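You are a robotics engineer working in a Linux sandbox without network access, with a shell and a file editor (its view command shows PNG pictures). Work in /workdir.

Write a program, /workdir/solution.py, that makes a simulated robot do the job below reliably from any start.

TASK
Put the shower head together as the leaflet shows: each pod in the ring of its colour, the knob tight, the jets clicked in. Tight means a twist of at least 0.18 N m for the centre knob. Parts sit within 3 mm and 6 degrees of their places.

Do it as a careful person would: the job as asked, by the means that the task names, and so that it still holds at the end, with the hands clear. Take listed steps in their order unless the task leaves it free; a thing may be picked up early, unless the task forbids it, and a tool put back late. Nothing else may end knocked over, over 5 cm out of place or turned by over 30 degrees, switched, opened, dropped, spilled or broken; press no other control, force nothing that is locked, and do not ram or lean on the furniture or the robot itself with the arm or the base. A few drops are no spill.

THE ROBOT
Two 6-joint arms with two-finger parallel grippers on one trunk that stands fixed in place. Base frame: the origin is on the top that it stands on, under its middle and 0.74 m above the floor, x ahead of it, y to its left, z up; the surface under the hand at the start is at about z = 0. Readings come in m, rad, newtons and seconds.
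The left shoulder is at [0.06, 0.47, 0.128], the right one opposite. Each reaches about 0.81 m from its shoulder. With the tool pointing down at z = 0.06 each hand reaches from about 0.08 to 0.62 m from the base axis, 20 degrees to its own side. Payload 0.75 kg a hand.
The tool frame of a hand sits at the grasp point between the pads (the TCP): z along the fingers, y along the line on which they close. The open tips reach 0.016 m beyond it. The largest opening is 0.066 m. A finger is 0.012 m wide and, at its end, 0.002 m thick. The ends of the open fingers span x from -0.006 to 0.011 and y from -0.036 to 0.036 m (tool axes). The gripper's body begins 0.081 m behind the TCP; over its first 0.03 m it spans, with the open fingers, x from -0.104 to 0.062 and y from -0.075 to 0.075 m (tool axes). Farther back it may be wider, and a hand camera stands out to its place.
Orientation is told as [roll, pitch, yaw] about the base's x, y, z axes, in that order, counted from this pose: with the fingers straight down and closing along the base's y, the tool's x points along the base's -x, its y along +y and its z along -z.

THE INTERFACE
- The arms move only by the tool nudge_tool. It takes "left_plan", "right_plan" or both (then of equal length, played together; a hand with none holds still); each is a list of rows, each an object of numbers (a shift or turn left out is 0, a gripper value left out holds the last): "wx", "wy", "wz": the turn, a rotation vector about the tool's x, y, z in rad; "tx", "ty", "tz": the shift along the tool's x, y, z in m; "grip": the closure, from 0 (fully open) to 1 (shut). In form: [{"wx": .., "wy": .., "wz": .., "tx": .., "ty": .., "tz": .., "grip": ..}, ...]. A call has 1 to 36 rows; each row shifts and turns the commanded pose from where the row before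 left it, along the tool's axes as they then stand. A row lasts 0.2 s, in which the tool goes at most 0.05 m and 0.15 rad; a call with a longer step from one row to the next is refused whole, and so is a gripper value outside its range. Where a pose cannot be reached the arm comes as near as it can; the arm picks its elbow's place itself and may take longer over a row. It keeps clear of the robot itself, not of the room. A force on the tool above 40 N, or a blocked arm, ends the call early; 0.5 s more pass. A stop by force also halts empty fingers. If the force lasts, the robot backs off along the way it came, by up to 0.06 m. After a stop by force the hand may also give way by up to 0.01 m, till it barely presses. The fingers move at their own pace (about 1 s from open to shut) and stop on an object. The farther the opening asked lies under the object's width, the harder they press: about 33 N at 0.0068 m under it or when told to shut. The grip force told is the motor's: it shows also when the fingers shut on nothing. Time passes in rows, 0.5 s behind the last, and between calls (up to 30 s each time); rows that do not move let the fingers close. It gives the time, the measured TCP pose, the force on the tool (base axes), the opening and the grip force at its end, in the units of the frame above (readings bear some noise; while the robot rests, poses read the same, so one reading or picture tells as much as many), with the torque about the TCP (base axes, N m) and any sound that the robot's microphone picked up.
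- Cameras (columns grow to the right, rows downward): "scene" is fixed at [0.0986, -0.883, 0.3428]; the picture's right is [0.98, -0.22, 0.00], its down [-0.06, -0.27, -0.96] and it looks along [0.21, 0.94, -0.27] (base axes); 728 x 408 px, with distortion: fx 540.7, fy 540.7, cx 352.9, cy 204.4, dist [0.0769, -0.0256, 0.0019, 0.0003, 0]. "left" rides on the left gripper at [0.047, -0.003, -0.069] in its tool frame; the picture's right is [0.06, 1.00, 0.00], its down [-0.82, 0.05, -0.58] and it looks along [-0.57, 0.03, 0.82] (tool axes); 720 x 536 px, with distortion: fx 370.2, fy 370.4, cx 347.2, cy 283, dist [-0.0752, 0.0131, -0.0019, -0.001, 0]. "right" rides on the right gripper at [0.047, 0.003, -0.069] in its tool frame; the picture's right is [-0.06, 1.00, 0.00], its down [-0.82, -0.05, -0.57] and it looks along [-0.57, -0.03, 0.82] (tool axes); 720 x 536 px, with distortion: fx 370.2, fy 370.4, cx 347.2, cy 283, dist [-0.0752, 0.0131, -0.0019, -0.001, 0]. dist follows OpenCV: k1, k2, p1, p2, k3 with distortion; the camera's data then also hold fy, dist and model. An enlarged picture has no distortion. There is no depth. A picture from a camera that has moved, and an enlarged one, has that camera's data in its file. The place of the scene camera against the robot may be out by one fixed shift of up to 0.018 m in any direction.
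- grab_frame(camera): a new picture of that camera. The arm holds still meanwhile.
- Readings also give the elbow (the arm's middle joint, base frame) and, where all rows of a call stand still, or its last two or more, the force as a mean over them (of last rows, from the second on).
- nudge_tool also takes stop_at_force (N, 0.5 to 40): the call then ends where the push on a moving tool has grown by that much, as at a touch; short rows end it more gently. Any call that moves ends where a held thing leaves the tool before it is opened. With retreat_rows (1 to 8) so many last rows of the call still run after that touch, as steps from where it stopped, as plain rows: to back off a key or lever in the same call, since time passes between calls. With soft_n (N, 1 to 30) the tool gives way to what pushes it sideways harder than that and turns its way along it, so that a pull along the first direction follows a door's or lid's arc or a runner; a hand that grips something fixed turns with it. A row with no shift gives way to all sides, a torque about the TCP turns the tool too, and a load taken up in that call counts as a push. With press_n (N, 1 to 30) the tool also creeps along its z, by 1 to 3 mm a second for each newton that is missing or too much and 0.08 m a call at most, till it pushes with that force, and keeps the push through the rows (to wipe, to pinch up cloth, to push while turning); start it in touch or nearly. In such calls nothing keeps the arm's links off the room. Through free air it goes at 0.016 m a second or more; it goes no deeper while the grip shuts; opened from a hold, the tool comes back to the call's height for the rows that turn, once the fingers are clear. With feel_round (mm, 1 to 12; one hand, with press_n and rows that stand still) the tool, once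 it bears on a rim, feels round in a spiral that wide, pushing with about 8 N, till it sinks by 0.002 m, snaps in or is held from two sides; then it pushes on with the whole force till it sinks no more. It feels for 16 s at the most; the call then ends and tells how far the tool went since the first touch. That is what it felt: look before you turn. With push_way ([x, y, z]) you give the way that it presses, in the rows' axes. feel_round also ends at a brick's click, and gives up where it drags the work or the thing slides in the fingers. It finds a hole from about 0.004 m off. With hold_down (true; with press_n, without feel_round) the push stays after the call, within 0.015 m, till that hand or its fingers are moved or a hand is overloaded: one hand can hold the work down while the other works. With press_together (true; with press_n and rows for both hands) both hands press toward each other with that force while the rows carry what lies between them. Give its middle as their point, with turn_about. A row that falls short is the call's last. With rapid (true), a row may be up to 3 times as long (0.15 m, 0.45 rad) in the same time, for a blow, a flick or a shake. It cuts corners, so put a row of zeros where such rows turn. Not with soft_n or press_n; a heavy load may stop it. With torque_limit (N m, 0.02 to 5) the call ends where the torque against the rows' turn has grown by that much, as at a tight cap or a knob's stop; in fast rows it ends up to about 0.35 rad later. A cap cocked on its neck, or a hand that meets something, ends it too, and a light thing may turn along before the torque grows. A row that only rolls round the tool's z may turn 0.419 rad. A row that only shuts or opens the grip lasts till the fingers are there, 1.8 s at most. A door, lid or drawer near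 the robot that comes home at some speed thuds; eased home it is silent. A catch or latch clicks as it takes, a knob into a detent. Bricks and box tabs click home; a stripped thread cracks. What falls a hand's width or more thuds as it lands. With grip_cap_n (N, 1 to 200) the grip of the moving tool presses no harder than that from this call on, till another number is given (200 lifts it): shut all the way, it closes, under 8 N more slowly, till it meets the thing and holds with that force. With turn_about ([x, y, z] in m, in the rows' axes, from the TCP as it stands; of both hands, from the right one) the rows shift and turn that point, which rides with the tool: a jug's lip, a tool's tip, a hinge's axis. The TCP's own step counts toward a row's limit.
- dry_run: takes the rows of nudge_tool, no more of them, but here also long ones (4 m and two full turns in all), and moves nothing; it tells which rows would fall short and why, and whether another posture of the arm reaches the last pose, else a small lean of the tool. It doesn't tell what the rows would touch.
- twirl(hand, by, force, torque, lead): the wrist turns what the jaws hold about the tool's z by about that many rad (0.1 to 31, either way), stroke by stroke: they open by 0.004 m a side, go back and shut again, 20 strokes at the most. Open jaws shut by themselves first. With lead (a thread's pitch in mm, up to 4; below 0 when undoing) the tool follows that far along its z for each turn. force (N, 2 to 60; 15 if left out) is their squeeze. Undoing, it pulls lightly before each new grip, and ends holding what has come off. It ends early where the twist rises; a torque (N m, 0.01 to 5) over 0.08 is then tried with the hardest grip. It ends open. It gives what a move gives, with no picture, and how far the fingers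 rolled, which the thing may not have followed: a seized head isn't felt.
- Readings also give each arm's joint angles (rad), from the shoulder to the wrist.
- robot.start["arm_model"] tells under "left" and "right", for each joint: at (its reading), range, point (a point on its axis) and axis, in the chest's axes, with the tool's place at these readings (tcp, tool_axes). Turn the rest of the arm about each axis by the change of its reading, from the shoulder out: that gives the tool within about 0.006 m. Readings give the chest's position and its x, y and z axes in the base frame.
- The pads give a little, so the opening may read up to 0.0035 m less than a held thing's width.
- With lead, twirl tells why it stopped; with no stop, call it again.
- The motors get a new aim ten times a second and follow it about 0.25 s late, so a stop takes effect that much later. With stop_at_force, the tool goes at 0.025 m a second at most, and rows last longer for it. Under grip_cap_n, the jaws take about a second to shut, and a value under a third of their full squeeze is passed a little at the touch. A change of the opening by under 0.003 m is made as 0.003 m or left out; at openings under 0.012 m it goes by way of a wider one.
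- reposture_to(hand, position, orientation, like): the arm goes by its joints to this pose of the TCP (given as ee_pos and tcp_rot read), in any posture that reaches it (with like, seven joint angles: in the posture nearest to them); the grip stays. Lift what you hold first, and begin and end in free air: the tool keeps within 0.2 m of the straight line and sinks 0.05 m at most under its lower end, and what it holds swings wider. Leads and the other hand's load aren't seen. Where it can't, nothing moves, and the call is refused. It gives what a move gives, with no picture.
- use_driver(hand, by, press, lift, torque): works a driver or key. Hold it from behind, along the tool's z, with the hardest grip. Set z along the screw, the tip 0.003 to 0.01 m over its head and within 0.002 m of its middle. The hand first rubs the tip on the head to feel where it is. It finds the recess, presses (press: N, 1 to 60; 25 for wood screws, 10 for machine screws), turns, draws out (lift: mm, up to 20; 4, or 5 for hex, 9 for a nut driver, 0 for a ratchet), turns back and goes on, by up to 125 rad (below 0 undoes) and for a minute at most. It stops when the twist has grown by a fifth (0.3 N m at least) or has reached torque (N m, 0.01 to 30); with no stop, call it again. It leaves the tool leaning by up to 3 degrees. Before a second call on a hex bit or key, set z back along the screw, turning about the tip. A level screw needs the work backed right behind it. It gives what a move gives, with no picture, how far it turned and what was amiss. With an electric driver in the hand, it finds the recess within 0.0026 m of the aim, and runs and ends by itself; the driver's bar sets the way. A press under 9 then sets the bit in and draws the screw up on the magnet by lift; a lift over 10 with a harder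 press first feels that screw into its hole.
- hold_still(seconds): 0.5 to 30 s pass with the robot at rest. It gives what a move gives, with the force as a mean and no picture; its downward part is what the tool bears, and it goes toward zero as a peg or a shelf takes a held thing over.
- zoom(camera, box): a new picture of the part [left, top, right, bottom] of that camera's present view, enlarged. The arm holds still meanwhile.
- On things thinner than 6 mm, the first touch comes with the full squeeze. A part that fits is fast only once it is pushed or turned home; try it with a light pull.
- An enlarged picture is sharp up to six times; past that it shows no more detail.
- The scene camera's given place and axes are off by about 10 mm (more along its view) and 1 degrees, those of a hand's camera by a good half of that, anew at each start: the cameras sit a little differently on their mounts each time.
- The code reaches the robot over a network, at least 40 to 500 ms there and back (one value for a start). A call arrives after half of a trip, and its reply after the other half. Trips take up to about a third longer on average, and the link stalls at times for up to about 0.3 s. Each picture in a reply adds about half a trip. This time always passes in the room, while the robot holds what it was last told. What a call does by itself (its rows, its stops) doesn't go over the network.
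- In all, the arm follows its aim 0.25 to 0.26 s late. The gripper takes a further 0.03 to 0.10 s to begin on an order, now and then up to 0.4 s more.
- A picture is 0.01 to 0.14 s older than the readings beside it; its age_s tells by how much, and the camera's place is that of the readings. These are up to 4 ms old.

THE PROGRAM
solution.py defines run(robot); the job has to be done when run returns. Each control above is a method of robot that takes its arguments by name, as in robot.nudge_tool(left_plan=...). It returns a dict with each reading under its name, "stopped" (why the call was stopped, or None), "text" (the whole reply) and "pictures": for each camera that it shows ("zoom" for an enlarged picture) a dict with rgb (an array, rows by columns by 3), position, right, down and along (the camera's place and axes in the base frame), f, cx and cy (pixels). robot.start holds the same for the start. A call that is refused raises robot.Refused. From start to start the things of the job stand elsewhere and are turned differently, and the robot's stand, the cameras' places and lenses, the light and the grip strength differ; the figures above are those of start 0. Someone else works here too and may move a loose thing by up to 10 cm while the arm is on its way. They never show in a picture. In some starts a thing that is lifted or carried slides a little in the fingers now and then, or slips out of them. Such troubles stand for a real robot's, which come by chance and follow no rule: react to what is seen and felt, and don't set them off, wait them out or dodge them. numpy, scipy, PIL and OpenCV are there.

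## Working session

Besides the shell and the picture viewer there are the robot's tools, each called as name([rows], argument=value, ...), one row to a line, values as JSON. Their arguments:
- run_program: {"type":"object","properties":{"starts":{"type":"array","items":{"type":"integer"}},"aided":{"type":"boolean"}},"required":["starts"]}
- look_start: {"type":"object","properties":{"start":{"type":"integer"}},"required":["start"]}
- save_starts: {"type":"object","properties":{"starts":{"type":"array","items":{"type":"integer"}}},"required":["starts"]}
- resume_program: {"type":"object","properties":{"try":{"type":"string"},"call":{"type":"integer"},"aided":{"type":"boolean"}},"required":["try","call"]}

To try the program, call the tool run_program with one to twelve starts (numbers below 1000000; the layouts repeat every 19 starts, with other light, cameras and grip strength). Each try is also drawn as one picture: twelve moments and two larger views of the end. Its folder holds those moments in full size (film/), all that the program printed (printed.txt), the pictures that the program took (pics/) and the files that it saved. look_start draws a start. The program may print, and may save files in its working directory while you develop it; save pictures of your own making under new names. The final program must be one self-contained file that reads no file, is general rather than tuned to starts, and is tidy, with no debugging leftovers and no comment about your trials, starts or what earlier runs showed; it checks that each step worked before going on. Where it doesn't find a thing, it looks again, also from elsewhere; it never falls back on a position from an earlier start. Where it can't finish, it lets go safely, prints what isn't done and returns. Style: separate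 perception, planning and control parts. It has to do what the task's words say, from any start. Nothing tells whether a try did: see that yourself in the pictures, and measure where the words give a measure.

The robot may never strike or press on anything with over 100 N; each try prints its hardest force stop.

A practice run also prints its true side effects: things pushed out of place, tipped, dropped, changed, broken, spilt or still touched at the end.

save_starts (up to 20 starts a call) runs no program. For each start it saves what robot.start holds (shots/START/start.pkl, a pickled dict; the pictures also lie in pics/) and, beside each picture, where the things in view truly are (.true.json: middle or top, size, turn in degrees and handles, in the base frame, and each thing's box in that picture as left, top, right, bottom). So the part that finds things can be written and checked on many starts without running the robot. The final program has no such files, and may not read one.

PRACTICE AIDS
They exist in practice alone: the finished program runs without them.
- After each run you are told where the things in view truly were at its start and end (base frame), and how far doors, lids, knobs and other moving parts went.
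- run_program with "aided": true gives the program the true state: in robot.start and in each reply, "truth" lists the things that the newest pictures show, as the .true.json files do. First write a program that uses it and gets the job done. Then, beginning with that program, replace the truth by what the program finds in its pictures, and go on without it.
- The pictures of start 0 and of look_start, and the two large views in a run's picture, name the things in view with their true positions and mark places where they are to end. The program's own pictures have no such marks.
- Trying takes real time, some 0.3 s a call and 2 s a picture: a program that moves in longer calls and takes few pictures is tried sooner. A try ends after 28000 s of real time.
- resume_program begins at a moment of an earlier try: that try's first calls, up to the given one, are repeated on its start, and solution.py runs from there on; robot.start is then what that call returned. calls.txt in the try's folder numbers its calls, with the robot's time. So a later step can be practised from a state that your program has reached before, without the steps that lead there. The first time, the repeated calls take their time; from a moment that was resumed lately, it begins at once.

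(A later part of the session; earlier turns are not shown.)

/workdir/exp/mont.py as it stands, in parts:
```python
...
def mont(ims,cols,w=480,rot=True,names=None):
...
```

```bash
cd /workdir && cat exp/plate.py exp/cal.py exp/mont.py && ls runs runs/006_start14 && ls runs/006_start14/pics | head -80
```

```text
import pickle,numpy as np,cv2,sys
from scipy.optimize import least_squares
from scipy.spatial.transform import Rotation as Rot
np.set_printoptions(precision=2,suppress=True,linewidth=220)
DOT=np.array([[r*np.cos(a),r*np.sin(a),0] for r,n in((.019,16),(.027,20),(.036,28),(.046,36)) for a in (np.arange(n)+.5)*2*np.pi/n])
def plate_pose(p,truth):
    g=cv2.GaussianBlur(p['rgb'].astype(np.float32).mean(2),(0,0),0.7)
    bh=cv2.morphologyEx(g,cv2.MORPH_CLOSE,cv2.getStructuringElement(cv2.MORPH_ELLIPSE,(15,15)))
    rel=(bh-g)/(bh+1)
    n,lab,st,c=cv2.connectedComponentsWithStats((rel>0.2).astype(np.uint8))
    pts=[]
    for i in range(1,n):
        x,y,w,h,a=st[i]
        if 12<a<130 and a>0.6*w*h and max(w,h)<2.2*min(w,h) and x>2 and y>2 and x+w<717 and y+h<537:
            W=np.clip(rel[y-1:y+h+1,x-1:x+w+1]-0.08,0,None);yy,xx=np.mgrid[y-1:y+h+1,x-1:x+w+1]
            pts.append(((W*xx).sum()/W.sum(),(W*yy).sum()/W.sum()))
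    pts=np.array(pts)
    if len(pts)<25: return None
    Rc=np.array([p['right'],p['down'],p['along']]).T;Rc=Rot.from_matrix(Rc).as_matrix()
    ray=np.c_[(pts-[p['cx'],p['cy']])/p['f'],np.ones(len(pts))]@Rc.T
    Q=(p['position']+ray*((0.016-p['position'][2])/ray[:,2:]))[:,:2]
    c0=np.array(truth['centre']);c0[2]=0.016
    best=None
    from scipy.spatial import cKDTree
    K=np.array([[p['f'],0,p['cx']],[0,p['f'],p['cy']],[0,0,1]])
    D=DOT@Rot.from_euler('z',truth['yaw'],degrees=True).as_matrix().T
    cands=[]
    tr=cKDTree(Q)
    for s in(0.94,0.97,1,1.03,1.06):
      for a in np.radians(np.arange(-8,8.1,2)):
        Dd=(D@Rot.from_euler('z',a).as_matrix().T)[:,:2]*s
        v=(Q[:,None]-Dd[None]-c0[:2]).reshape(-1,2)
        H,_,_=np.histogram2d(v[:,0],v[:,1],bins=80,range=[[-.03,.03]]*2)
        H=cv2.GaussianBlur(H,(0,0),1.0);k=np.unravel_index(H.argmax(),H.shape)
        cands.append((H.max(),Dd+c0[:2]+(np.array(k)+.5)*0.06/80-0.03))
    Dd=max(cands,key=lambda c:c[0])[1]
    dd,j=tr.query(Dd);ok=dd<0.002
    for it in range(4):
        _,rv,tv=cv2.solvePnP(D[ok],pts[j[ok]],K,None,flags=cv2.SOLVEPNP_ITERATIVE)
        uv=cv2.projectPoints(D,rv,tv,K,None)[0][:,0]
        dd,j=cKDTree(pts).query(uv);ok=dd<[5,3,1.5,1.0][it]
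        if ok.sum()<15: return None
    R=cv2.Rodrigues(rv)[0].T;C=c0-R@tv[:,0]
    return C,R,Rc,ok.sum(),np.sqrt((dd[ok]**2).mean())
if __name__=='__main__':
  for run in sys.argv[1:]:
    d=pickle.load(open(run+'/data.pkl','rb'));out=[]
    for n,p in d['pics'].items():
        t=[t for t in p['truth'] if t['name']=='spray plate']
        o=plate_pose(p,t[0]) if t else None
        if o is None: print(n,'none');continue
        C,R,Rc,k,rms=o;r=p['reading']
        out.append(dict(n=n,C=C,R=R,Cr=p['position'],Rr=Rc,q=r['right_joint angles'],k=k,rms=rms,cmd=p['cmd'],pos=r['right_ee_pos'],rot=r['right_tcp_rot'],plate=t[0]['centre']))
    pickle.dump(out,open(run+'/poses.pkl','wb'))
import sys;sys.path.insert(0,'exp')
from kin import *
for run in ['runs/004_start3','runs/004_start0']:
    O=pickle.load(open(run+'/poses.pkl','rb'))
    pl=O[-1]['plate'] if 'start3' in run else O[0]['plate']
    from collections import Counter
    print(Counter(tuple(o['plate']) for o in O))
    pl=Counter(tuple(o['plate']) for o in O).most_common(1)[0][0]
    O=[o for o in O if tuple(o['plate'])==pl and o['rms']<0.2 and not o['n'].startswith(('step1','step2'))]
    # nominal mount
    M=[];
    for o in O:
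        R=rot(o['rot']);M.append(np.r_[R.T@(o['Cr']-o['pos']),Rot.from_matrix(R.T@o['Rr']).as_rotvec()])
    M=np.array(M);m=np.median(M,0);print('mount',m*1000,M.std(0)*1000)
    Rm=Rot.from_rotvec(m[3:]).as_matrix()
    for o in O:
        R=o['Rr']@Rm.T;o['qq']=ik(o['Cr']-R@m[:3],R,q6(o['q']));o['g']=grav(o['qq'])
    def res(v,mode):
        out=[]
        for o in O:
            q=o['qq']+v[:6]+(v[6:12]*o['g'] if mode>0 else 0)+(v[21:27]*np.tanh(o['g']/0.05) if mode>1 else 0)
            p,R=fk(q)
            C=p+R@(m[:3]+v[12:15])+np.r_[v[18:20],0];Rc=Rot.from_rotvec([0,0,v[20]]).as_matrix()@R@Rot.from_rotvec(v[15:18]).as_matrix()@Rm
            out.append(np.r_[(C-o['C'])*1000,Rot.from_matrix(Rc@o['R'].T).as_rotvec()*200])
        return np.r_[np.ravel(out),v[:6]*2,v[6:12]*10,v[12:15]*20,v[15:18]*10,v[18:20]*300,v[20]*20,v[21:]*5]
    for mode in(0,1,2):
        s=least_squares(res,np.zeros(27),args=(mode,));v=s.x;r=s.fun[:6*len(O)].reshape(-1,6)
        print(mode,'off deg',np.degrees(v[:6]),'comp mrad/Nm',v[6:12]*1000,'mount',v[12:15]*1000,np.degrees(v[15:18]),v[18:21]*1000,'play',np.degrees(v[21:]))
        print('   rms pose',r[:20].std(0),'rest',r[21:].std(0))
import pickle,sys,cv2,numpy as np
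def mont(ims,cols,w=480,rot=True,names=None):
    out=[]
    for k,i in enumerate(ims):
        i=cv2.resize(i,(w,w*3//4),interpolation=cv2.INTER_AREA)
        if rot: i=cv2.rotate(i,cv2.ROTATE_180)
        i=np.ascontiguousarray(i)
        if names: cv2.putText(i,str(names[k]),(4,16),0,0.5,(255,255,0),1)
        out.append(i)
    while len(out)%cols: out.append(np.zeros_like(out[0]))
    return np.vstack([np.hstack(out[i:i+cols]) for i in range(0,len(out),cols)])
if __name__=='__main__':
    d=pickle.load(open(sys.argv[1]+'/data.pkl','rb'))['pics']
    cols,w=int(sys.argv[2]),int(sys.argv[3])
    n=sys.argv[4:] or list(d)
    cv2.imwrite('v/a.jpg',mont([d[k]['rgb'] for k in n],cols,w,names=n)[...,::-1],[1,92])
runs:
002_start0
003_start0
004_start0
004_start3
005_start3
006_start14

runs/006_start14:
calls.txt
data.pkl
film
film.png
pics
printed.txt
solution.py
000_left.json
000_left.png
000_right.json
000_right.png
000_scene.json
000_scene.png
004_zoom.json
004_zoom.png
007_zoom.json
007_zoom.png
009_zoom.json
009_zoom.png
012_zoom.json
012_zoom.png
014_zoom.json
014_zoom.png
017_zoom.json
017_zoom.png
021_zoom.json
021_zoom.png
024_zoom.json
024_zoom.png
026_zoom.json
026_zoom.png
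029_zoom.json
029_zoom.png
031_zoom.json
031_zoom.png
034_zoom.json
034_zoom.png
040_zoom.json
040_zoom.png
043_zoom.json
043_zoom.png
046_zoom.json
046_zoom.png
049_zoom.json
049_zoom.png
051_zoom.json
051_zoom.png
055_zoom.json
055_zoom.png
058_zoom.json
058_zoom.png
061_zoom.json
061_zoom.png
065_zoom.json
065_zoom.png
068_zoom.json
068_zoom.png
072_zoom.json
072_zoom.png
075_zoom.json
075_zoom.png
078_zoom.json
078_zoom.png
080_zoom.json
080_zoom.png
083_zoom.json
083_zoom.png
085_zoom.json
085_zoom.png
088_zoom.json
088_zoom.png
090_zoom.json
090_zoom.png
092_zoom.json
092_zoom.png
095_zoom.json
095_zoom.png
097_zoom.json
097_zoom.png
100_zoom.json
100_zoom.png
102_zoom.json
102_zoom.png
104_zoom.json
104_zoom.png
107_zoom.json
107_zoom.png
```

```bash
cd /workdir && cat > exp/ds.py <<'EOF'
import pickle,glob,cv2,numpy as np,sys,os
sys.path.insert(0,'/workdir/exp')
from mont import mont
def load(run):
    d=pickle.load(open(run+'/data.pkl','rb'))
    fs=sorted(glob.glob(run+'/pics/*_zoom.png'))
    assert len(fs)==len(d['log']),(len(fs),len(d['log']))
    for p,f in zip(d['log'],fs): p['rgb']=cv2.imread(f)[...,::-1].copy();p['file']=f
    return d
if __name__=='__main__':
    d=load(sys.argv[1]);L=d['log'];a,b=int(sys.argv[2]),int(sys.argv[3])
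    cv2.imwrite('v/a.jpg',mont([p['rgb'] for p in L[a:b]],int(sys.argv[4]),int(sys.argv[5]),names=[f"{a+i} {p['tag']}" for i,p in enumerate(L[a:b])])[...,::-1],[1,90])
EOF
python3 exp/ds.py runs/006_start14 0 54 8 240
```

```text
(no output)
```

View /workdir/v/a.jpg

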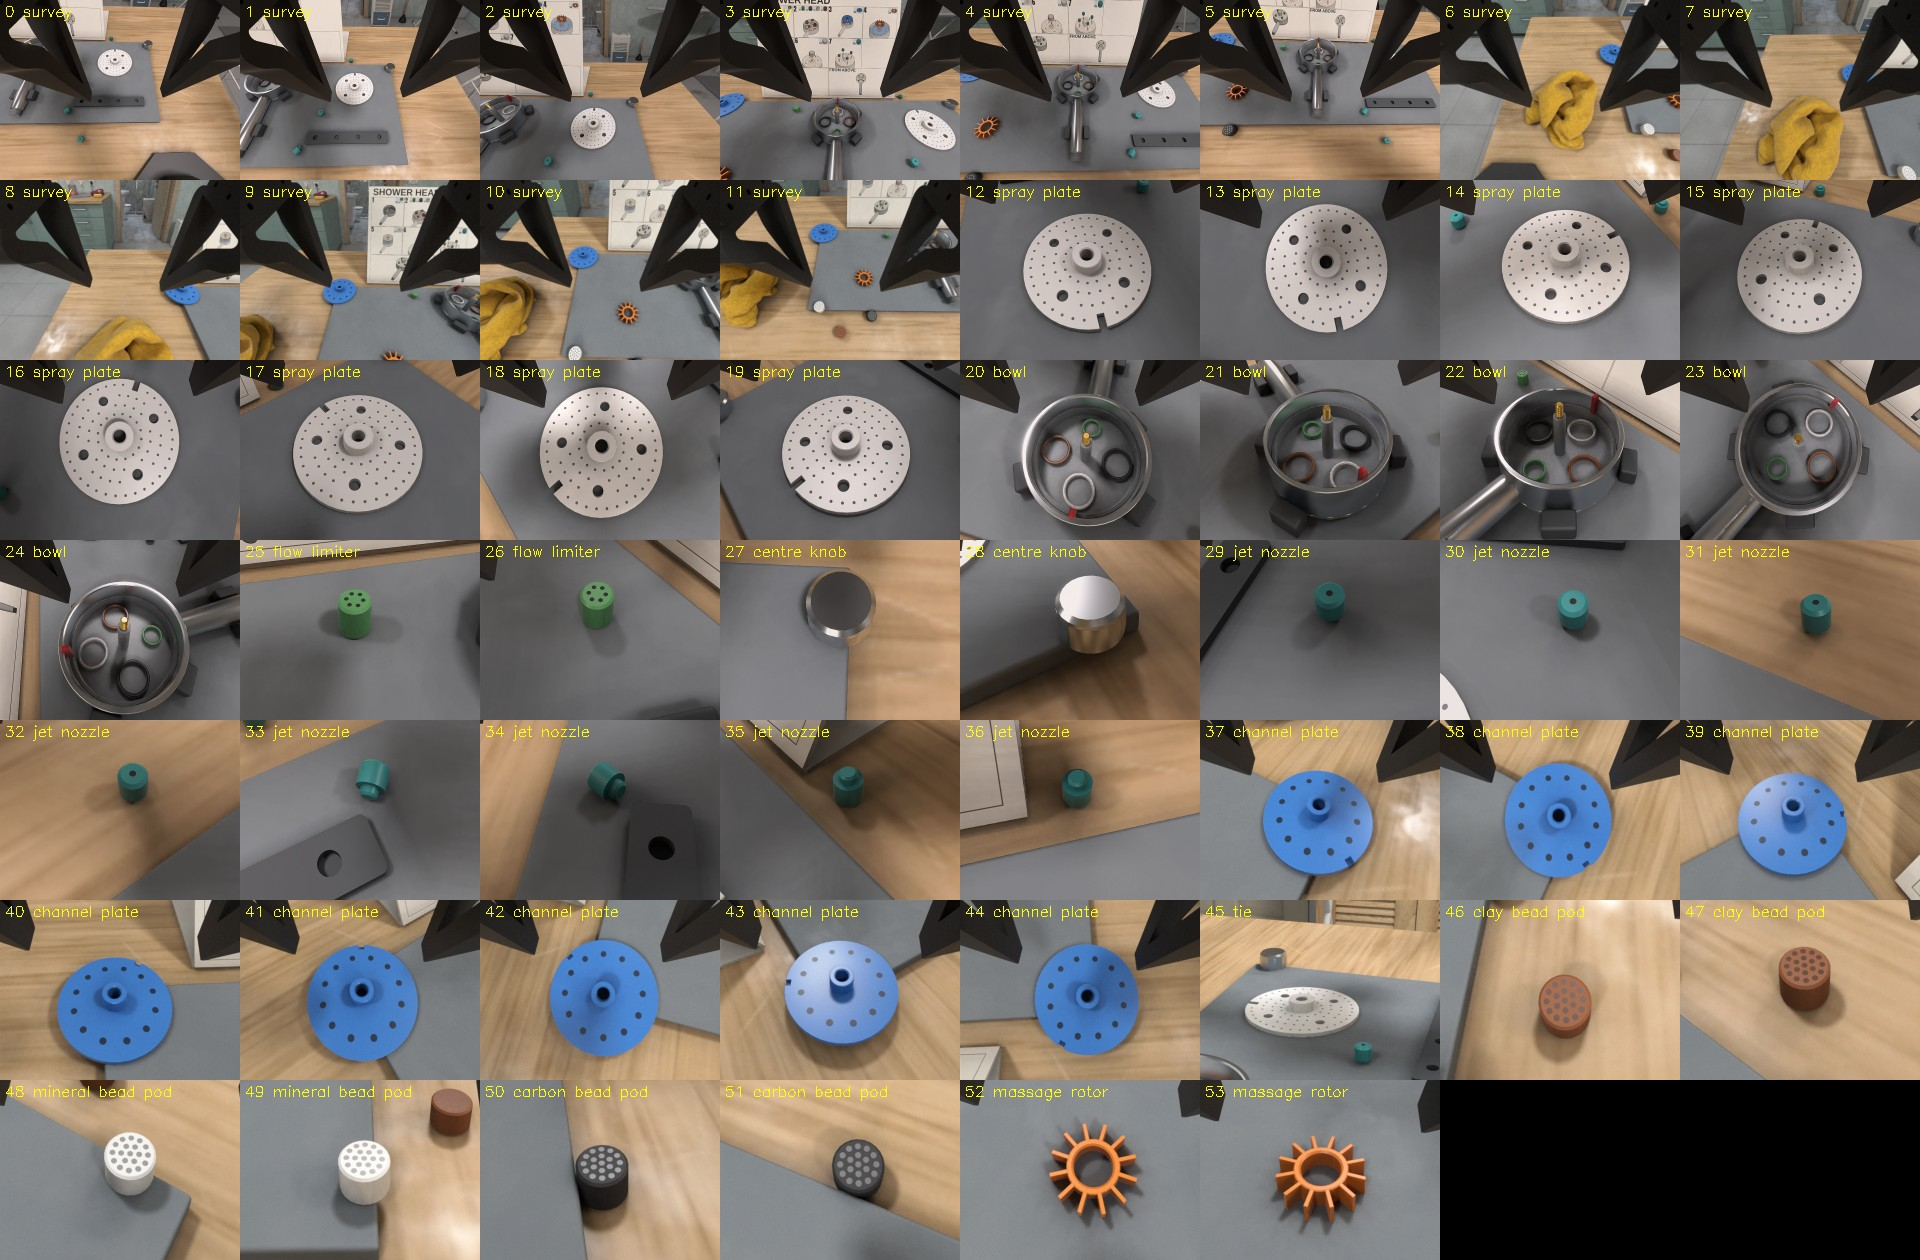

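```bash
cd /workdir && cat src/a_geometry.py exp/e4.py > solution.py
```

```text
(no output)
```

run_program(starts=[0,1,2,3,5,9,11,13,15,16], aided=true)

```text
start 0: the program ran to its end; ended at 268 s after 117 calls; force stops 0; side effects: none; picture: runs/007_start0/film.png
truly, at the start (base frame, m): clay bead pod middle [0.229, 0.215, 0.02], turned -23.0 degrees; mineral bead pod middle [0.274, 0.014, 0.02], turned 134.0 degrees; carbon bead pod middle [0.212, 0.065, 0.012], turned 143.0 degrees; flow limiter middle [0.468, 0.138, 0.02], turned 24.0 degrees; channel plate middle [0.475, 0.25, 0.02], turned -6.0 degrees; massage rotor middle [0.408, 0.14, 0.018], turned 179.0 degrees; spray plate middle [0.373, -0.225, 0.019], turned 25.0 degrees; jet nozzle middle [0.275, -0.21, 0.022], turned -90.0 degrees; jet nozzle middle [0.268, -0.146, 0.02], turned -169.0 degrees; jet nozzle middle [0.23, -0.21, 0.02], turned 62.0 degrees; jet nozzle middle [0.468, -0.323, 0.02], turned -142.0 degrees; centre knob middle [0.453, -0.377, 0.021], turned -150.0 degrees; shower head body middle [0.354, -0.07, 0.044], turned -90.0 degrees; shower head parts board middle [0.36, -0.07, 0.015], turned -90.0 degrees; shower head leaflet middle [0.618, -0.173, 0.133], turned -88.0 degrees; small yellow t-shirt middle [0.295, 0.417, 0.03], its own corners (two of the hem, then the upper outer ends) [[0.241, 0.401, 0.001], [0.254, 0.463, 0.001], [0.277, 0.512, 0.001], [0.34, 0.399, 0.001]], the middle of its top edge [0.283, 0.468, 0.033], 21% lying open
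truly, at the end (base frame, m): clay bead pod middle [0.229, 0.215, 0.02], turned -23.0 degrees; mineral bead pod middle [0.274, 0.014, 0.02], turned 134.0 degrees; carbon bead pod middle [0.212, 0.065, 0.012], turned 143.0 degrees; flow limiter middle [0.468, 0.138, 0.02], turned 24.0 degrees; channel plate middle [0.475, 0.25, 0.02], turned -6.0 degrees; massage rotor middle [0.408, 0.14, 0.018], turned 179.0 degrees; spray plate middle [0.373, -0.225, 0.019], turned 25.0 degrees; jet nozzle middle [0.275, -0.21, 0.022], turned -90.0 degrees; jet nozzle middle [0.268, -0.146, 0.02], turned -169.0 degrees; jet nozzle middle [0.23, -0.21, 0.02], turned 62.0 degrees; jet nozzle middle [0.468, -0.323, 0.02], turned -142.0 degrees; centre knob middle [0.453, -0.377, 0.021], turned -150.0 degrees; small yellow t-shirt middle [0.295, 0.417, 0.03], its own corners (two of the hem, then the upper outer ends) [[0.241, 0.401, 0.001], [0.254, 0.463, 0.001], [0.277, 0.512, 0.001], [0.34, 0.399, 0.001]], the middle of its top edge [0.283, 0.468, 0.033], 21% lying open; hand towel middle [0.116, -0.659, 0.433], its own corners [[-0.005, -0.662, 0.305], [0.234, -0.669, 0.307], [0.232, -0.646, 0.315], [-0.002, -0.651, 0.316]], 6% lying open; shower head body middle [0.354, -0.07, 0.044], turned -90.0 degrees; shower head parts board middle [0.36, -0.07, 0.015], turned -90.0 degrees

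start 1: the program ran to its end; ended at 259 s after 117 calls; force stops 0; side effects: none; picture: runs/007_start1/film.png
truly, at the start (base frame, m): clay bead pod middle [0.229, 0.204, 0.02], turned 124.0 degrees; mineral bead pod middle [0.192, 0.089, 0.008], turned 20.0 degrees; carbon bead pod middle [0.191, 0.161, 0.008], turned -8.0 degrees; flow limiter middle [0.412, -0.185, 0.02], turned -135.0 degrees; channel plate middle [0.382, 0.218, 0.02], turned -54.0 degrees; massage rotor middle [0.326, 0.032, 0.018], turned -173.0 degrees; spray plate middle [0.367, -0.28, 0.019], turned 153.0 degrees; jet nozzle middle [0.325, 0.111, 0.02], turned 97.0 degrees; jet nozzle middle [0.272, -0.166, 0.02], turned -58.0 degrees; jet nozzle middle [0.275, -0.3, 0.022], turned -90.0 degrees; jet nozzle middle [0.275, -0.345, 0.022], turned -90.0 degrees; centre knob middle [0.337, -0.387, 0.021], turned -13.0 degrees; small yellow t-shirt middle [0.295, 0.417, 0.03], its own corners (two of the hem, then the upper outer ends) [[0.241, 0.401, 0.001], [0.254, 0.463, 0.001], [0.277, 0.512, 0.001], [0.34, 0.399, 0.001]], the middle of its top edge [0.283, 0.468, 0.033], 21% lying open; shower head body middle [0.354, -0.07, 0.044], turned -90.0 degrees; shower head parts board middle [0.36, -0.07, 0.015], turned -90.0 degrees
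truly, at the end (base frame, m): clay bead pod middle [0.229, 0.204, 0.02], turned 124.0 degrees; mineral bead pod middle [0.192, 0.089, 0.008], turned 20.0 degrees; carbon bead pod middle [0.191, 0.161, 0.008], turned -8.0 degrees; flow limiter middle [0.412, -0.185, 0.02], turned -135.0 degrees; channel plate middle [0.382, 0.218, 0.02], turned -54.0 degrees; massage rotor middle [0.326, 0.032, 0.018], turned -173.0 degrees; spray plate middle [0.367, -0.28, 0.019], turned 153.0 degrees; jet nozzle middle [0.325, 0.111, 0.02], turned 97.0 degrees; jet nozzle middle [0.272, -0.166, 0.02], turned -58.0 degrees; jet nozzle middle [0.275, -0.3, 0.022], turned -90.0 degrees; jet nozzle middle [0.275, -0.345, 0.022], turned -90.0 degrees; centre knob middle [0.337, -0.387, 0.021], turned -13.0 degrees; small yellow t-shirt middle [0.295, 0.417, 0.03], its own corners (two of the hem, then the upper outer ends) [[0.241, 0.401, 0.001], [0.254, 0.463, 0.001], [0.277, 0.512, 0.001], [0.34, 0.399, 0.001]], the middle of its top edge [0.283, 0.468, 0.033], 21% lying open; shower head body middle [0.354, -0.07, 0.044], turned -90.0 degrees; shower head parts board middle [0.36, -0.07, 0.015], turned -90.0 degrees

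start 2: the program ran to its end; ended at 285 s after 117 calls; force stops 0; side effects: none; picture: runs/007_start2/film.png
truly, at the start (base frame, m): clay bead pod middle [0.228, 0.08, 0.02], turned 59.0 degrees; mineral bead pod middle [0.192, -0.174, 0.008], turned 28.0 degrees; carbon bead pod middle [0.188, 0.226, 0.008], turned -128.0 degrees; flow limiter middle [0.459, 0.031, 0.02], turned 66.0 degrees; channel plate middle [0.429, 0.267, 0.019], turned 103.0 degrees; massage rotor middle [0.4, 0.129, 0.018], turned -132.0 degrees; spray plate middle [0.361, -0.24, 0.019], turned 161.0 degrees; jet nozzle middle [0.275, -0.21, 0.022], turned -90.0 degrees; jet nozzle middle [0.24, -0.395, 0.02], turned 162.0 degrees; jet nozzle middle [0.188, -0.22, 0.008], turned 42.0 degrees; jet nozzle middle [0.314, -0.331, 0.02], turned -169.0 degrees; centre knob middle [0.474, -0.388, 0.021], turned 101.0 degrees; shower head body middle [0.354, -0.07, 0.044], turned -90.0 degrees; shower head parts board middle [0.36, -0.07, 0.015], turned -90.0 degrees; shower head leaflet middle [0.613, -0.143, 0.133], turned -91.0 degrees; small yellow t-shirt middle [0.295, 0.417, 0.03], its own corners (two of the hem, then the upper outer ends) [[0.241, 0.401, 0.001], [0.254, 0.463, 0.001], [0.277, 0.512, 0.001], [0.34, 0.399, 0.001]], the middle of its top edge [0.283, 0.468, 0.033], 21% lying open
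truly, at the end (base frame, m): clay bead pod middle [0.228, 0.08, 0.02], turned 59.0 degrees; mineral bead pod middle [0.192, -0.174, 0.008], turned 28.0 degrees; carbon bead pod middle [0.188, 0.226, 0.008], turned -128.0 degrees; flow limiter middle [0.459, 0.031, 0.02], turned 66.0 degrees; channel plate middle [0.429, 0.267, 0.019], turned 103.0 degrees; massage rotor middle [0.4, 0.129, 0.018], turned -132.0 degrees; spray plate middle [0.361, -0.24, 0.019], turned 161.0 degrees; jet nozzle middle [0.275, -0.21, 0.022], turned -90.0 degrees; jet nozzle middle [0.24, -0.395, 0.02], turned 162.0 degrees; jet nozzle middle [0.188, -0.22, 0.008], turned 42.0 degrees; jet nozzle middle [0.314, -0.331, 0.02], turned -169.0 degrees; centre knob middle [0.474, -0.388, 0.021], turned 101.0 degrees; small yellow t-shirt middle [0.295, 0.417, 0.03], its own corners (two of the hem, then the upper outer ends) [[0.241, 0.401, 0.001], [0.254, 0.463, 0.001], [0.277, 0.512, 0.001], [0.34, 0.399, 0.001]], the middle of its top edge [0.283, 0.468, 0.033], 21% lying open; hand towel middle [0.116, -0.659, 0.433], its own corners [[-0.005, -0.662, 0.305], [0.234, -0.669, 0.307], [0.232, -0.646, 0.315], [-0.002, -0.651, 0.316]], 6% lying open; shower head body middle [0.354, -0.07, 0.044], turned -90.0 degrees; shower head parts board middle [0.36, -0.07, 0.015], turned -90.0 degrees

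start 3: the program ran to its end; ended at 292 s after 116 calls; force stops 0; side effects: none; picture: runs/007_start3/film.png
truly, at the start (base frame, m): clay bead pod middle [0.271, 0.093, 0.02], turned -173.0 degrees; mineral bead pod middle [0.199, 0.294, 0.008], turned 173.0 degrees; carbon bead pod middle [0.198, 0.253, 0.008], turned 152.0 degrees; flow limiter middle [0.326, 0.058, 0.02], turned -75.0 degrees; channel plate middle [0.295, 0.235, 0.02], turned 5.0 degrees; massage rotor middle [0.467, 0.183, 0.018], turned 30.0 degrees; spray plate middle [0.405, -0.175, 0.019], turned -90.0 degrees; jet nozzle middle [0.316, 0.093, 0.02], turned -90.0 degrees; jet nozzle middle [0.271, -0.126, 0.02], turned 73.0 degrees; jet nozzle middle [0.21, -0.159, 0.006], turned -90.0 degrees; jet nozzle middle [0.306, -0.246, 0.02], turned 6.0 degrees; centre knob middle [0.344, -0.317, 0.021], turned -58.0 degrees; shower head body middle [0.354, -0.02, 0.044], turned -90.0 degrees; shower head parts board middle [0.36, -0.02, 0.015], turned -90.0 degrees; shower head leaflet middle [0.617, -0.031, 0.133], turned -90.0 degrees; small yellow t-shirt middle [0.295, 0.467, 0.03], its own corners (two of the hem, then the upper outer ends) [[0.241, 0.451, 0.001], [0.254, 0.513, 0.001], [0.277, 0.562, 0.001], [0.34, 0.449, 0.001]], the middle of its top edge [0.283, 0.518, 0.033], 21% lying open
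truly, at the end (base frame, m): clay bead pod middle [0.271, 0.093, 0.02], turned -173.0 degrees; mineral bead pod middle [0.199, 0.294, 0.008], turned 173.0 degrees; carbon bead pod middle [0.198, 0.253, 0.008], turned 152.0 degrees; flow limiter middle [0.326, 0.058, 0.02], turned -75.0 degrees; channel plate middle [0.295, 0.235, 0.02], turned 5.0 degrees; massage rotor middle [0.467, 0.183, 0.018], turned 30.0 degrees; spray plate middle [0.405, -0.175, 0.019], turned -90.0 degrees; jet nozzle middle [0.316, 0.093, 0.02], turned -90.0 degrees; jet nozzle middle [0.271, -0.126, 0.02], turned 73.0 degrees; jet nozzle middle [0.21, -0.159, 0.006], turned -90.0 degrees; jet nozzle middle [0.306, -0.246, 0.02], turned 6.0 degrees; centre knob middle [0.344, -0.317, 0.021], turned -58.0 degrees; small yellow t-shirt middle [0.295, 0.467, 0.03], its own corners (two of the hem, then the upper outer ends) [[0.241, 0.451, 0.001], [0.254, 0.513, 0.001], [0.277, 0.562, 0.001], [0.34, 0.449, 0.001]], the middle of its top edge [0.283, 0.518, 0.033], 21% lying open; shower head body middle [0.354, -0.02, 0.044], turned -90.0 degrees; shower head parts board middle [0.36, -0.02, 0.015], turned -90.0 degrees

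start 5: the program ran to its end; ended at 320 s after 118 calls; force stops 0; side effects: none; picture: runs/007_start5/film.png
truly, at the start (base frame, m): clay bead pod middle [0.199, 0.219, 0.011], turned 93.0 degrees; mineral bead pod middle [0.204, 0.055, 0.008], turned -172.0 degrees; carbon bead pod middle [0.191, 0.118, 0.008], turned -13.0 degrees; flow limiter middle [0.349, -0.147, 0.02], turned 105.0 degrees; channel plate middle [0.379, 0.169, 0.02], turned 158.0 degrees; massage rotor middle [0.417, 0.051, 0.018], turned 85.0 degrees; spray plate middle [0.426, -0.238, 0.019], turned 116.0 degrees; jet nozzle middle [0.383, -0.142, 0.02], turned 94.0 degrees; jet nozzle middle [0.189, -0.233, 0.008], turned -154.0 degrees; jet nozzle middle [0.206, -0.192, 0.008], turned -91.0 degrees; jet nozzle middle [0.325, -0.346, 0.02], turned -69.0 degrees; centre knob middle [0.453, -0.344, 0.021], turned 27.0 degrees; shower head body middle [0.354, -0.07, 0.044], turned -90.0 degrees; shower head parts board middle [0.36, -0.07, 0.015], turned -90.0 degrees; shower head leaflet middle [0.614, -0.049, 0.133], turned -88.0 degrees; small yellow t-shirt middle [0.295, 0.417, 0.03], its own corners (two of the hem, then the upper outer ends) [[0.241, 0.401, 0.001], [0.253, 0.463, 0.001], [0.277, 0.513, 0.001], [0.34, 0.399, 0.001]], the middle of its top edge [0.283, 0.468, 0.033], 21% lying open
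truly, at the end (base frame, m): clay bead pod middle [0.199, 0.219, 0.011], turned 93.0 degrees; mineral bead pod middle [0.204, 0.055, 0.008], turned -172.0 degrees; carbon bead pod middle [0.191, 0.118, 0.008], turned -13.0 degrees; flow limiter middle [0.349, -0.147, 0.02], turned 105.0 degrees; channel plate middle [0.379, 0.169, 0.02], turned 158.0 degrees; massage rotor middle [0.417, 0.051, 0.018], turned 85.0 degrees; spray plate middle [0.426, -0.238, 0.019], turned 116.0 degrees; jet nozzle middle [0.383, -0.142, 0.02], turned 94.0 degrees; jet nozzle middle [0.189, -0.233, 0.008], turned -154.0 degrees; jet nozzle middle [0.206, -0.192, 0.008], turned -91.0 degrees; jet nozzle middle [0.325, -0.346, 0.02], turned -69.0 degrees; centre knob middle [0.453, -0.344, 0.021], turned 27.0 degrees; small yellow t-shirt middle [0.295, 0.417, 0.03], its own corners (two of the hem, then the upper outer ends) [[0.241, 0.401, 0.001], [0.253, 0.463, 0.001], [0.277, 0.513, 0.001], [0.34, 0.399, 0.001]], the middle of its top edge [0.283, 0.468, 0.033], 21% lying open; hand towel middle [0.116, -0.658, 0.433], its own corners [[-0.005, -0.662, 0.305], [0.234, -0.669, 0.307], [0.232, -0.646, 0.315], [-0.002, -0.651, 0.316]], 6% lying open; shower head body middle [0.354, -0.07, 0.044], turned -90.0 degrees; shower head parts board middle [0.36, -0.07, 0.015], turned -90.0 degrees

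start 9: the program ran to its end; ended at 283 s after 119 calls; force stops 0; side effects: none; picture: runs/007_start9/film.png
truly, at the start (base frame, m): clay bead pod middle [0.182, -0.176, 0.008], turned -177.0 degrees; mineral bead pod middle [0.212, 0.151, 0.012], turned 172.0 degrees; carbon bead pod middle [0.183, 0.058, 0.008], turned 126.0 degrees; flow limiter middle [0.379, 0.013, 0.02], turned -63.0 degrees; channel plate middle [0.42, 0.165, 0.02], turned -84.0 degrees; massage rotor middle [0.372, 0.075, 0.018], turned -90.0 degrees; spray plate middle [0.405, -0.225, 0.019], turned -90.0 degrees; jet nozzle middle [0.298, -0.217, 0.02], turned 35.0 degrees; jet nozzle middle [0.279, -0.418, 0.006], turned 40.0 degrees; jet nozzle middle [0.239, -0.194, 0.02], turned 115.0 degrees; jet nozzle middle [0.323, -0.304, 0.02], turned 123.0 degrees; centre knob middle [0.43, -0.36, 0.021], turned 2.0 degrees; shower head body middle [0.354, -0.07, 0.044], turned -90.0 degrees; shower head parts board middle [0.36, -0.07, 0.015], turned -90.0 degrees; shower head leaflet middle [0.619, -0.114, 0.133], turned -87.0 degrees
truly, at the end (base frame, m): clay bead pod middle [0.182, -0.176, 0.008], turned -177.0 degrees; mineral bead pod middle [0.212, 0.151, 0.012], turned 172.0 degrees; carbon bead pod middle [0.183, 0.058, 0.008], turned 126.0 degrees; flow limiter middle [0.379, 0.013, 0.02], turned -63.0 degrees; channel plate middle [0.42, 0.165, 0.02], turned -84.0 degrees; massage rotor middle [0.372, 0.075, 0.018], turned -90.0 degrees; spray plate middle [0.405, -0.225, 0.019], turned -90.0 degrees; jet nozzle middle [0.298, -0.217, 0.02], turned 35.0 degrees; jet nozzle middle [0.279, -0.418, 0.006], turned 40.0 degrees; jet nozzle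 middle [0.239, -0.194, 0.02], turned 115.0 degrees; jet nozzle middle [0.323, -0.304, 0.02], turned 123.0 degrees; centre knob middle [0.43, -0.36, 0.021], turned 2.0 degrees; small yellow t-shirt middle [0.295, 0.417, 0.03], its own corners (two of the hem, then the upper outer ends) [[0.241, 0.401, 0.001], [0.254, 0.463, 0.001], [0.277, 0.512, 0.001], [0.34, 0.399, 0.001]], the middle of its top edge [0.283, 0.468, 0.033], 21% lying open; hand towel middle [0.116, -0.659, 0.433], its own corners [[-0.005, -0.662, 0.305], [0.234, -0.669, 0.307], [0.232, -0.646, 0.315], [-0.002, -0.651, 0.316]], 6% lying open; shower head body middle [0.354, -0.07, 0.044], turned -90.0 degrees; shower head parts board middle [0.36, -0.07, 0.015], turned -90.0 degrees

start 11: the program ran to its end; ended at 284 s after 118 calls; force stops 0; side effects: none; picture: runs/007_start11/film.png
truly, at the start (base frame, m): clay bead pod middle [0.273, 0.126, 0.02], turned 22.0 degrees; mineral bead pod middle [0.177, 0.175, 0.008], turned 38.0 degrees; carbon bead pod middle [0.239, 0.197, 0.02], turned -78.0 degrees; flow limiter middle [0.319, 0.078, 0.02], turned -122.0 degrees; channel plate middle [0.399, 0.27, 0.018], turned 14.0 degrees; massage rotor middle [0.453, 0.022, 0.018], turned -95.0 degrees; spray plate middle [0.405, -0.225, 0.019], turned -90.0 degrees; jet nozzle middle [0.388, 0.018, 0.02], turned -75.0 degrees; jet nozzle middle [0.213, -0.206, 0.008], turned 107.0 degrees; jet nozzle middle [0.185, -0.234, 0.008], turned 95.0 degrees; jet nozzle middle [0.469, -0.386, 0.02], turned 153.0 degrees; centre knob middle [0.307, -0.409, 0.016], turned -19.0 degrees; shower head body middle [0.354, -0.07, 0.044], turned -90.0 degrees; shower head parts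 board middle [0.36, -0.07, 0.015], turned -90.0 degrees; shower head leaflet middle [0.616, -0.028, 0.133], turned -88.0 degrees; small yellow t-shirt middle [0.295, 0.417, 0.03], its own corners (two of the hem, then the upper outer ends) [[0.241, 0.401, 0.001], [0.254, 0.463, 0.001], [0.277, 0.512, 0.001], [0.34, 0.399, 0.001]], the middle of its top edge [0.283, 0.468, 0.033], 21% lying open
truly, at the end (base frame, m): clay bead pod middle [0.273, 0.126, 0.02], turned 22.0 degrees; mineral bead pod middle [0.177, 0.175, 0.008], turned 38.0 degrees; carbon bead pod middle [0.239, 0.197, 0.02], turned -78.0 degrees; flow limiter middle [0.319, 0.078, 0.02], turned -122.0 degrees; channel plate middle [0.399, 0.27, 0.018], turned 14.0 degrees; massage rotor middle [0.453, 0.022, 0.018], turned -95.0 degrees; spray plate middle [0.405, -0.225, 0.019], turned -90.0 degrees; jet nozzle middle [0.388, 0.018, 0.02], turned -75.0 degrees; jet nozzle middle [0.213, -0.206, 0.008], turned 107.0 degrees; jet nozzle middle [0.185, -0.234, 0.008], turned 95.0 degrees; jet nozzle middle [0.469, -0.386, 0.02], turned 153.0 degrees; centre knob middle [0.307, -0.409, 0.016], turned -19.0 degrees; small yellow t-shirt middle [0.295, 0.417, 0.03], its own corners (two of the hem, then the upper outer ends) [[0.241, 0.401, 0.001], [0.254, 0.463, 0.001], [0.277, 0.512, 0.001], [0.34, 0.399, 0.001]], the middle of its top edge [0.283, 0.468, 0.033], 21% lying open; shower head body middle [0.354, -0.07, 0.044], turned -90.0 degrees; shower head parts board middle [0.36, -0.07, 0.015], turned -90.0 degrees

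start 13: the program ran to its end; ended at 328 s after 119 calls; force stops 0; side effects: none; picture: runs/007_start13/film.png
truly, at the start (base frame, m): clay bead pod middle [0.198, 0.109, 0.011], turned -86.0 degrees; mineral bead pod middle [0.184, 0.166, 0.008], turned 65.0 degrees; carbon bead pod middle [0.252, 0.05, 0.02], turned -147.0 degrees; flow limiter middle [0.287, -0.21, 0.02], turned -20.0 degrees; channel plate middle [0.378, 0.192, 0.02], turned -128.0 degrees; massage rotor middle [0.368, 0.03, 0.018], turned -123.0 degrees; spray plate middle [0.44, -0.273, 0.019], turned 23.0 degrees; jet nozzle middle [0.277, -0.04, 0.02], turned 124.0 degrees; jet nozzle middle [0.228, -0.23, 0.02], turned -103.0 degrees; jet nozzle middle [0.191, -0.249, 0.008], turned 24.0 degrees; jet nozzle middle [0.344, -0.42, 0.02], turned 83.0 degrees; centre knob middle [0.44, -0.392, 0.021], turned -55.0 degrees; shower head body middle [0.354, -0.12, 0.044], turned -90.0 degrees; shower head parts board middle [0.36, -0.12, 0.015], turned -90.0 degrees; shower head leaflet middle [0.633, -0.118, 0.133], turned -89.0 degrees; small yellow t-shirt middle [0.295, 0.367, 0.03], its own corners (two of the hem, then the upper outer ends) [[0.241, 0.351, 0.001], [0.254, 0.413, 0.001], [0.277, 0.462, 0.001], [0.34, 0.349, 0.001]], the middle of its top edge [0.283, 0.418, 0.033], 21% lying open
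truly, at the end (base frame, m): clay bead pod middle [0.198, 0.109, 0.011], turned -86.0 degrees; mineral bead pod middle [0.184, 0.166, 0.008], turned 65.0 degrees; carbon bead pod middle [0.252, 0.05, 0.02], turned -147.0 degrees; flow limiter middle [0.287, -0.21, 0.02], turned -20.0 degrees; channel plate middle [0.378, 0.192, 0.02], turned -128.0 degrees; massage rotor middle [0.368, 0.03, 0.018], turned -123.0 degrees; spray plate middle [0.44, -0.273, 0.019], turned 23.0 degrees; jet nozzle middle [0.277, -0.04, 0.02], turned 124.0 degrees; jet nozzle middle [0.228, -0.23, 0.02], turned -103.0 degrees; jet nozzle middle [0.191, -0.249, 0.008], turned 24.0 degrees; jet nozzle middle [0.344, -0.42, 0.02], turned 83.0 degrees; centre knob middle [0.44, -0.392, 0.021], turned -55.0 degrees; small yellow t-shirt middle [0.295, 0.367, 0.03], its own corners (two of the hem, then the upper outer ends) [[0.241, 0.351, 0.001], [0.254, 0.413, 0.001], [0.277, 0.462, 0.001], [0.34, 0.349, 0.001]], the middle of its top edge [0.283, 0.418, 0.033], 21% lying open; shower head body middle [0.354, -0.12, 0.044], turned -90.0 degrees; shower head parts board middle [0.36, -0.12, 0.015], turned -90.0 degrees; hand towel middle [0.116, -0.709, 0.433], its own corners [[-0.005, -0.712, 0.305], [0.234, -0.719, 0.307], [0.232, -0.696, 0.315], [-0.002, -0.701, 0.316]], 6% lying open

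start 15: the program ran to its end; ended at 267 s after 117 calls; force stops 0; side effects: none; picture: runs/007_start15/film.png
truly, at the start (base frame, m): clay bead pod middle [0.199, 0.097, 0.008], turned 168.0 degrees; mineral bead pod middle [0.248, 0.125, 0.02], turned -155.0 degrees; carbon bead pod middle [0.215, 0.212, 0.011], turned -91.0 degrees; flow limiter middle [0.337, 0.134, 0.02], turned -90.0 degrees; channel plate middle [0.341, 0.249, 0.02], turned 78.0 degrees; massage rotor middle [0.453, 0.076, 0.018], turned 50.0 degrees; spray plate middle [0.433, -0.243, 0.019], turned 102.0 degrees; jet nozzle middle [0.308, -0.202, 0.02], turned -94.0 degrees; jet nozzle middle [0.197, -0.196, 0.008], turned -66.0 degrees; jet nozzle middle [0.237, -0.222, 0.02], turned -107.0 degrees; jet nozzle middle [0.444, -0.377, 0.02], turned -142.0 degrees; centre knob middle [0.379, -0.361, 0.021], turned 125.0 degrees; shower head body middle [0.354, -0.07, 0.044], turned -90.0 degrees; shower head parts board middle [0.36, -0.07, 0.015], turned -90.0 degrees; shower head leaflet middle [0.618, -0.127, 0.133], turned -87.0 degrees; small yellow t-shirt middle [0.295, 0.417, 0.03], its own corners (two of the hem, then the upper outer ends) [[0.241, 0.401, 0.001], [0.253, 0.463, 0.001], [0.277, 0.513, 0.001], [0.34, 0.399, 0.001]], the middle of its top edge [0.283, 0.468, 0.033], 21% lying open
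truly, at the end (base frame, m): clay bead pod middle [0.199, 0.097, 0.008], turned 168.0 degrees; mineral bead pod middle [0.248, 0.125, 0.02], turned -155.0 degrees; carbon bead pod middle [0.215, 0.212, 0.011], turned -91.0 degrees; flow limiter middle [0.337, 0.134, 0.02], turned -90.0 degrees; channel plate middle [0.341, 0.249, 0.02], turned 78.0 degrees; massage rotor middle [0.453, 0.076, 0.018], turned 50.0 degrees; spray plate middle [0.433, -0.243, 0.019], turned 102.0 degrees; jet nozzle middle [0.308, -0.202, 0.02], turned -94.0 degrees; jet nozzle middle [0.197, -0.196, 0.008], turned -66.0 degrees; jet nozzle middle [0.237, -0.222, 0.02], turned -107.0 degrees; jet nozzle middle [0.444, -0.377, 0.02], turned -142.0 degrees; centre knob middle [0.379, -0.361, 0.021], turned 125.0 degrees; small yellow t-shirt middle [0.295, 0.417, 0.03], its own corners (two of the hem, then the upper outer ends) [[0.241, 0.401, 0.001], [0.253, 0.463, 0.001], [0.277, 0.513, 0.001], [0.34, 0.399, 0.001]], the middle of its top edge [0.283, 0.468, 0.033], 21% lying open; shower head body middle [0.354, -0.07, 0.044], turned -90.0 degrees; shower head parts board middle [0.36, -0.07, 0.015], turned -90.0 degrees; shower head leaflet middle [0.618, -0.127, 0.133], turned -87.0 degrees

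start 16: the program ran to its end; ended at 273 s after 117 calls; force stops 0; side effects: none; picture: runs/007_start16/film.png
truly, at the start (base frame, m): clay bead pod middle [0.209, 0.231, 0.008], turned 61.0 degrees; mineral bead pod middle [0.236, -0.172, 0.02], turned -100.0 degrees; carbon bead pod middle [0.23, 0.147, 0.02], turned 20.0 degrees; flow limiter middle [0.323, 0.148, 0.02], turned -84.0 degrees; channel plate middle [0.397, 0.271, 0.018], turned -107.0 degrees; massage rotor middle [0.449, 0.105, 0.018], turned -46.0 degrees; spray plate middle [0.37, -0.198, 0.019], turned 86.0 degrees; jet nozzle middle [0.278, 0.009, 0.02], turned 32.0 degrees; jet nozzle middle [0.185, -0.167, 0.008], turned 64.0 degrees; jet nozzle middle [0.275, -0.3, 0.022], turned -90.0 degrees; jet nozzle middle [0.428, -0.334, 0.02], turned 59.0 degrees; centre knob middle [0.466, -0.309, 0.021], turned 86.0 degrees; shower head body middle [0.354, -0.07, 0.044], turned -90.0 degrees; shower head parts board middle [0.36, -0.07, 0.015], turned -90.0 degrees; shower head leaflet middle [0.625, -0.099, 0.133], turned -90.0 degrees; small yellow t-shirt middle [0.295, 0.417, 0.03], its own corners (two of the hem, then the upper outer ends) [[0.241, 0.401, 0.001], [0.254, 0.463, 0.001], [0.277, 0.512, 0.001], [0.34, 0.399, 0.001]], the middle of its top edge [0.283, 0.468, 0.033], 21% lying open
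truly, at the end (base frame, m): clay bead pod middle [0.209, 0.231, 0.008], turned 61.0 degrees; mineral bead pod middle [0.236, -0.172, 0.02], turned -100.0 degrees; carbon bead pod middle [0.23, 0.147, 0.02], turned 20.0 degrees; flow limiter middle [0.323, 0.148, 0.02], turned -84.0 degrees; channel plate middle [0.397, 0.271, 0.018], turned -107.0 degrees; massage rotor middle [0.449, 0.105, 0.018], turned -46.0 degrees; spray plate middle [0.37, -0.198, 0.019], turned 86.0 degrees; jet nozzle middle [0.278, 0.009, 0.02], turned 32.0 degrees; jet nozzle middle [0.185, -0.167, 0.008], turned 64.0 degrees; jet nozzle middle [0.275, -0.3, 0.022], turned -90.0 degrees; jet nozzle middle [0.428, -0.334, 0.02], turned 59.0 degrees; centre knob middle [0.466, -0.309, 0.021], turned 86.0 degrees; small yellow t-shirt middle [0.295, 0.417, 0.03], its own corners (two of the hem, then the upper outer ends) [[0.241, 0.401, 0.001], [0.254, 0.463, 0.001], [0.277, 0.512, 0.001], [0.34, 0.399, 0.001]], the middle of its top edge [0.283, 0.468, 0.033], 21% lying open; hand towel middle [0.116, -0.659, 0.433], its own corners [[-0.005, -0.662, 0.305], [0.234, -0.669, 0.307], [0.232, -0.646, 0.315], [-0.002, -0.651, 0.316]], 6% lying open; shower head body middle [0.354, -0.07, 0.044], turned -90.0 degrees; shower head parts board middle [0.36, -0.07, 0.015], turned -90.0 degrees
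```

```bash
cd /workdir && ls runs
```

```text
002_start0
003_start0
004_start0
004_start3
005_start3
006_start14
007_start0
007_start1
007_start11
007_start13
007_start15
007_start16
007_start2
007_start3
007_start5
007_start9
```

```bash
cd /workdir
python3 exp/ds.py runs/006_start14 20 24 2 900
```

```text
(no output)
```

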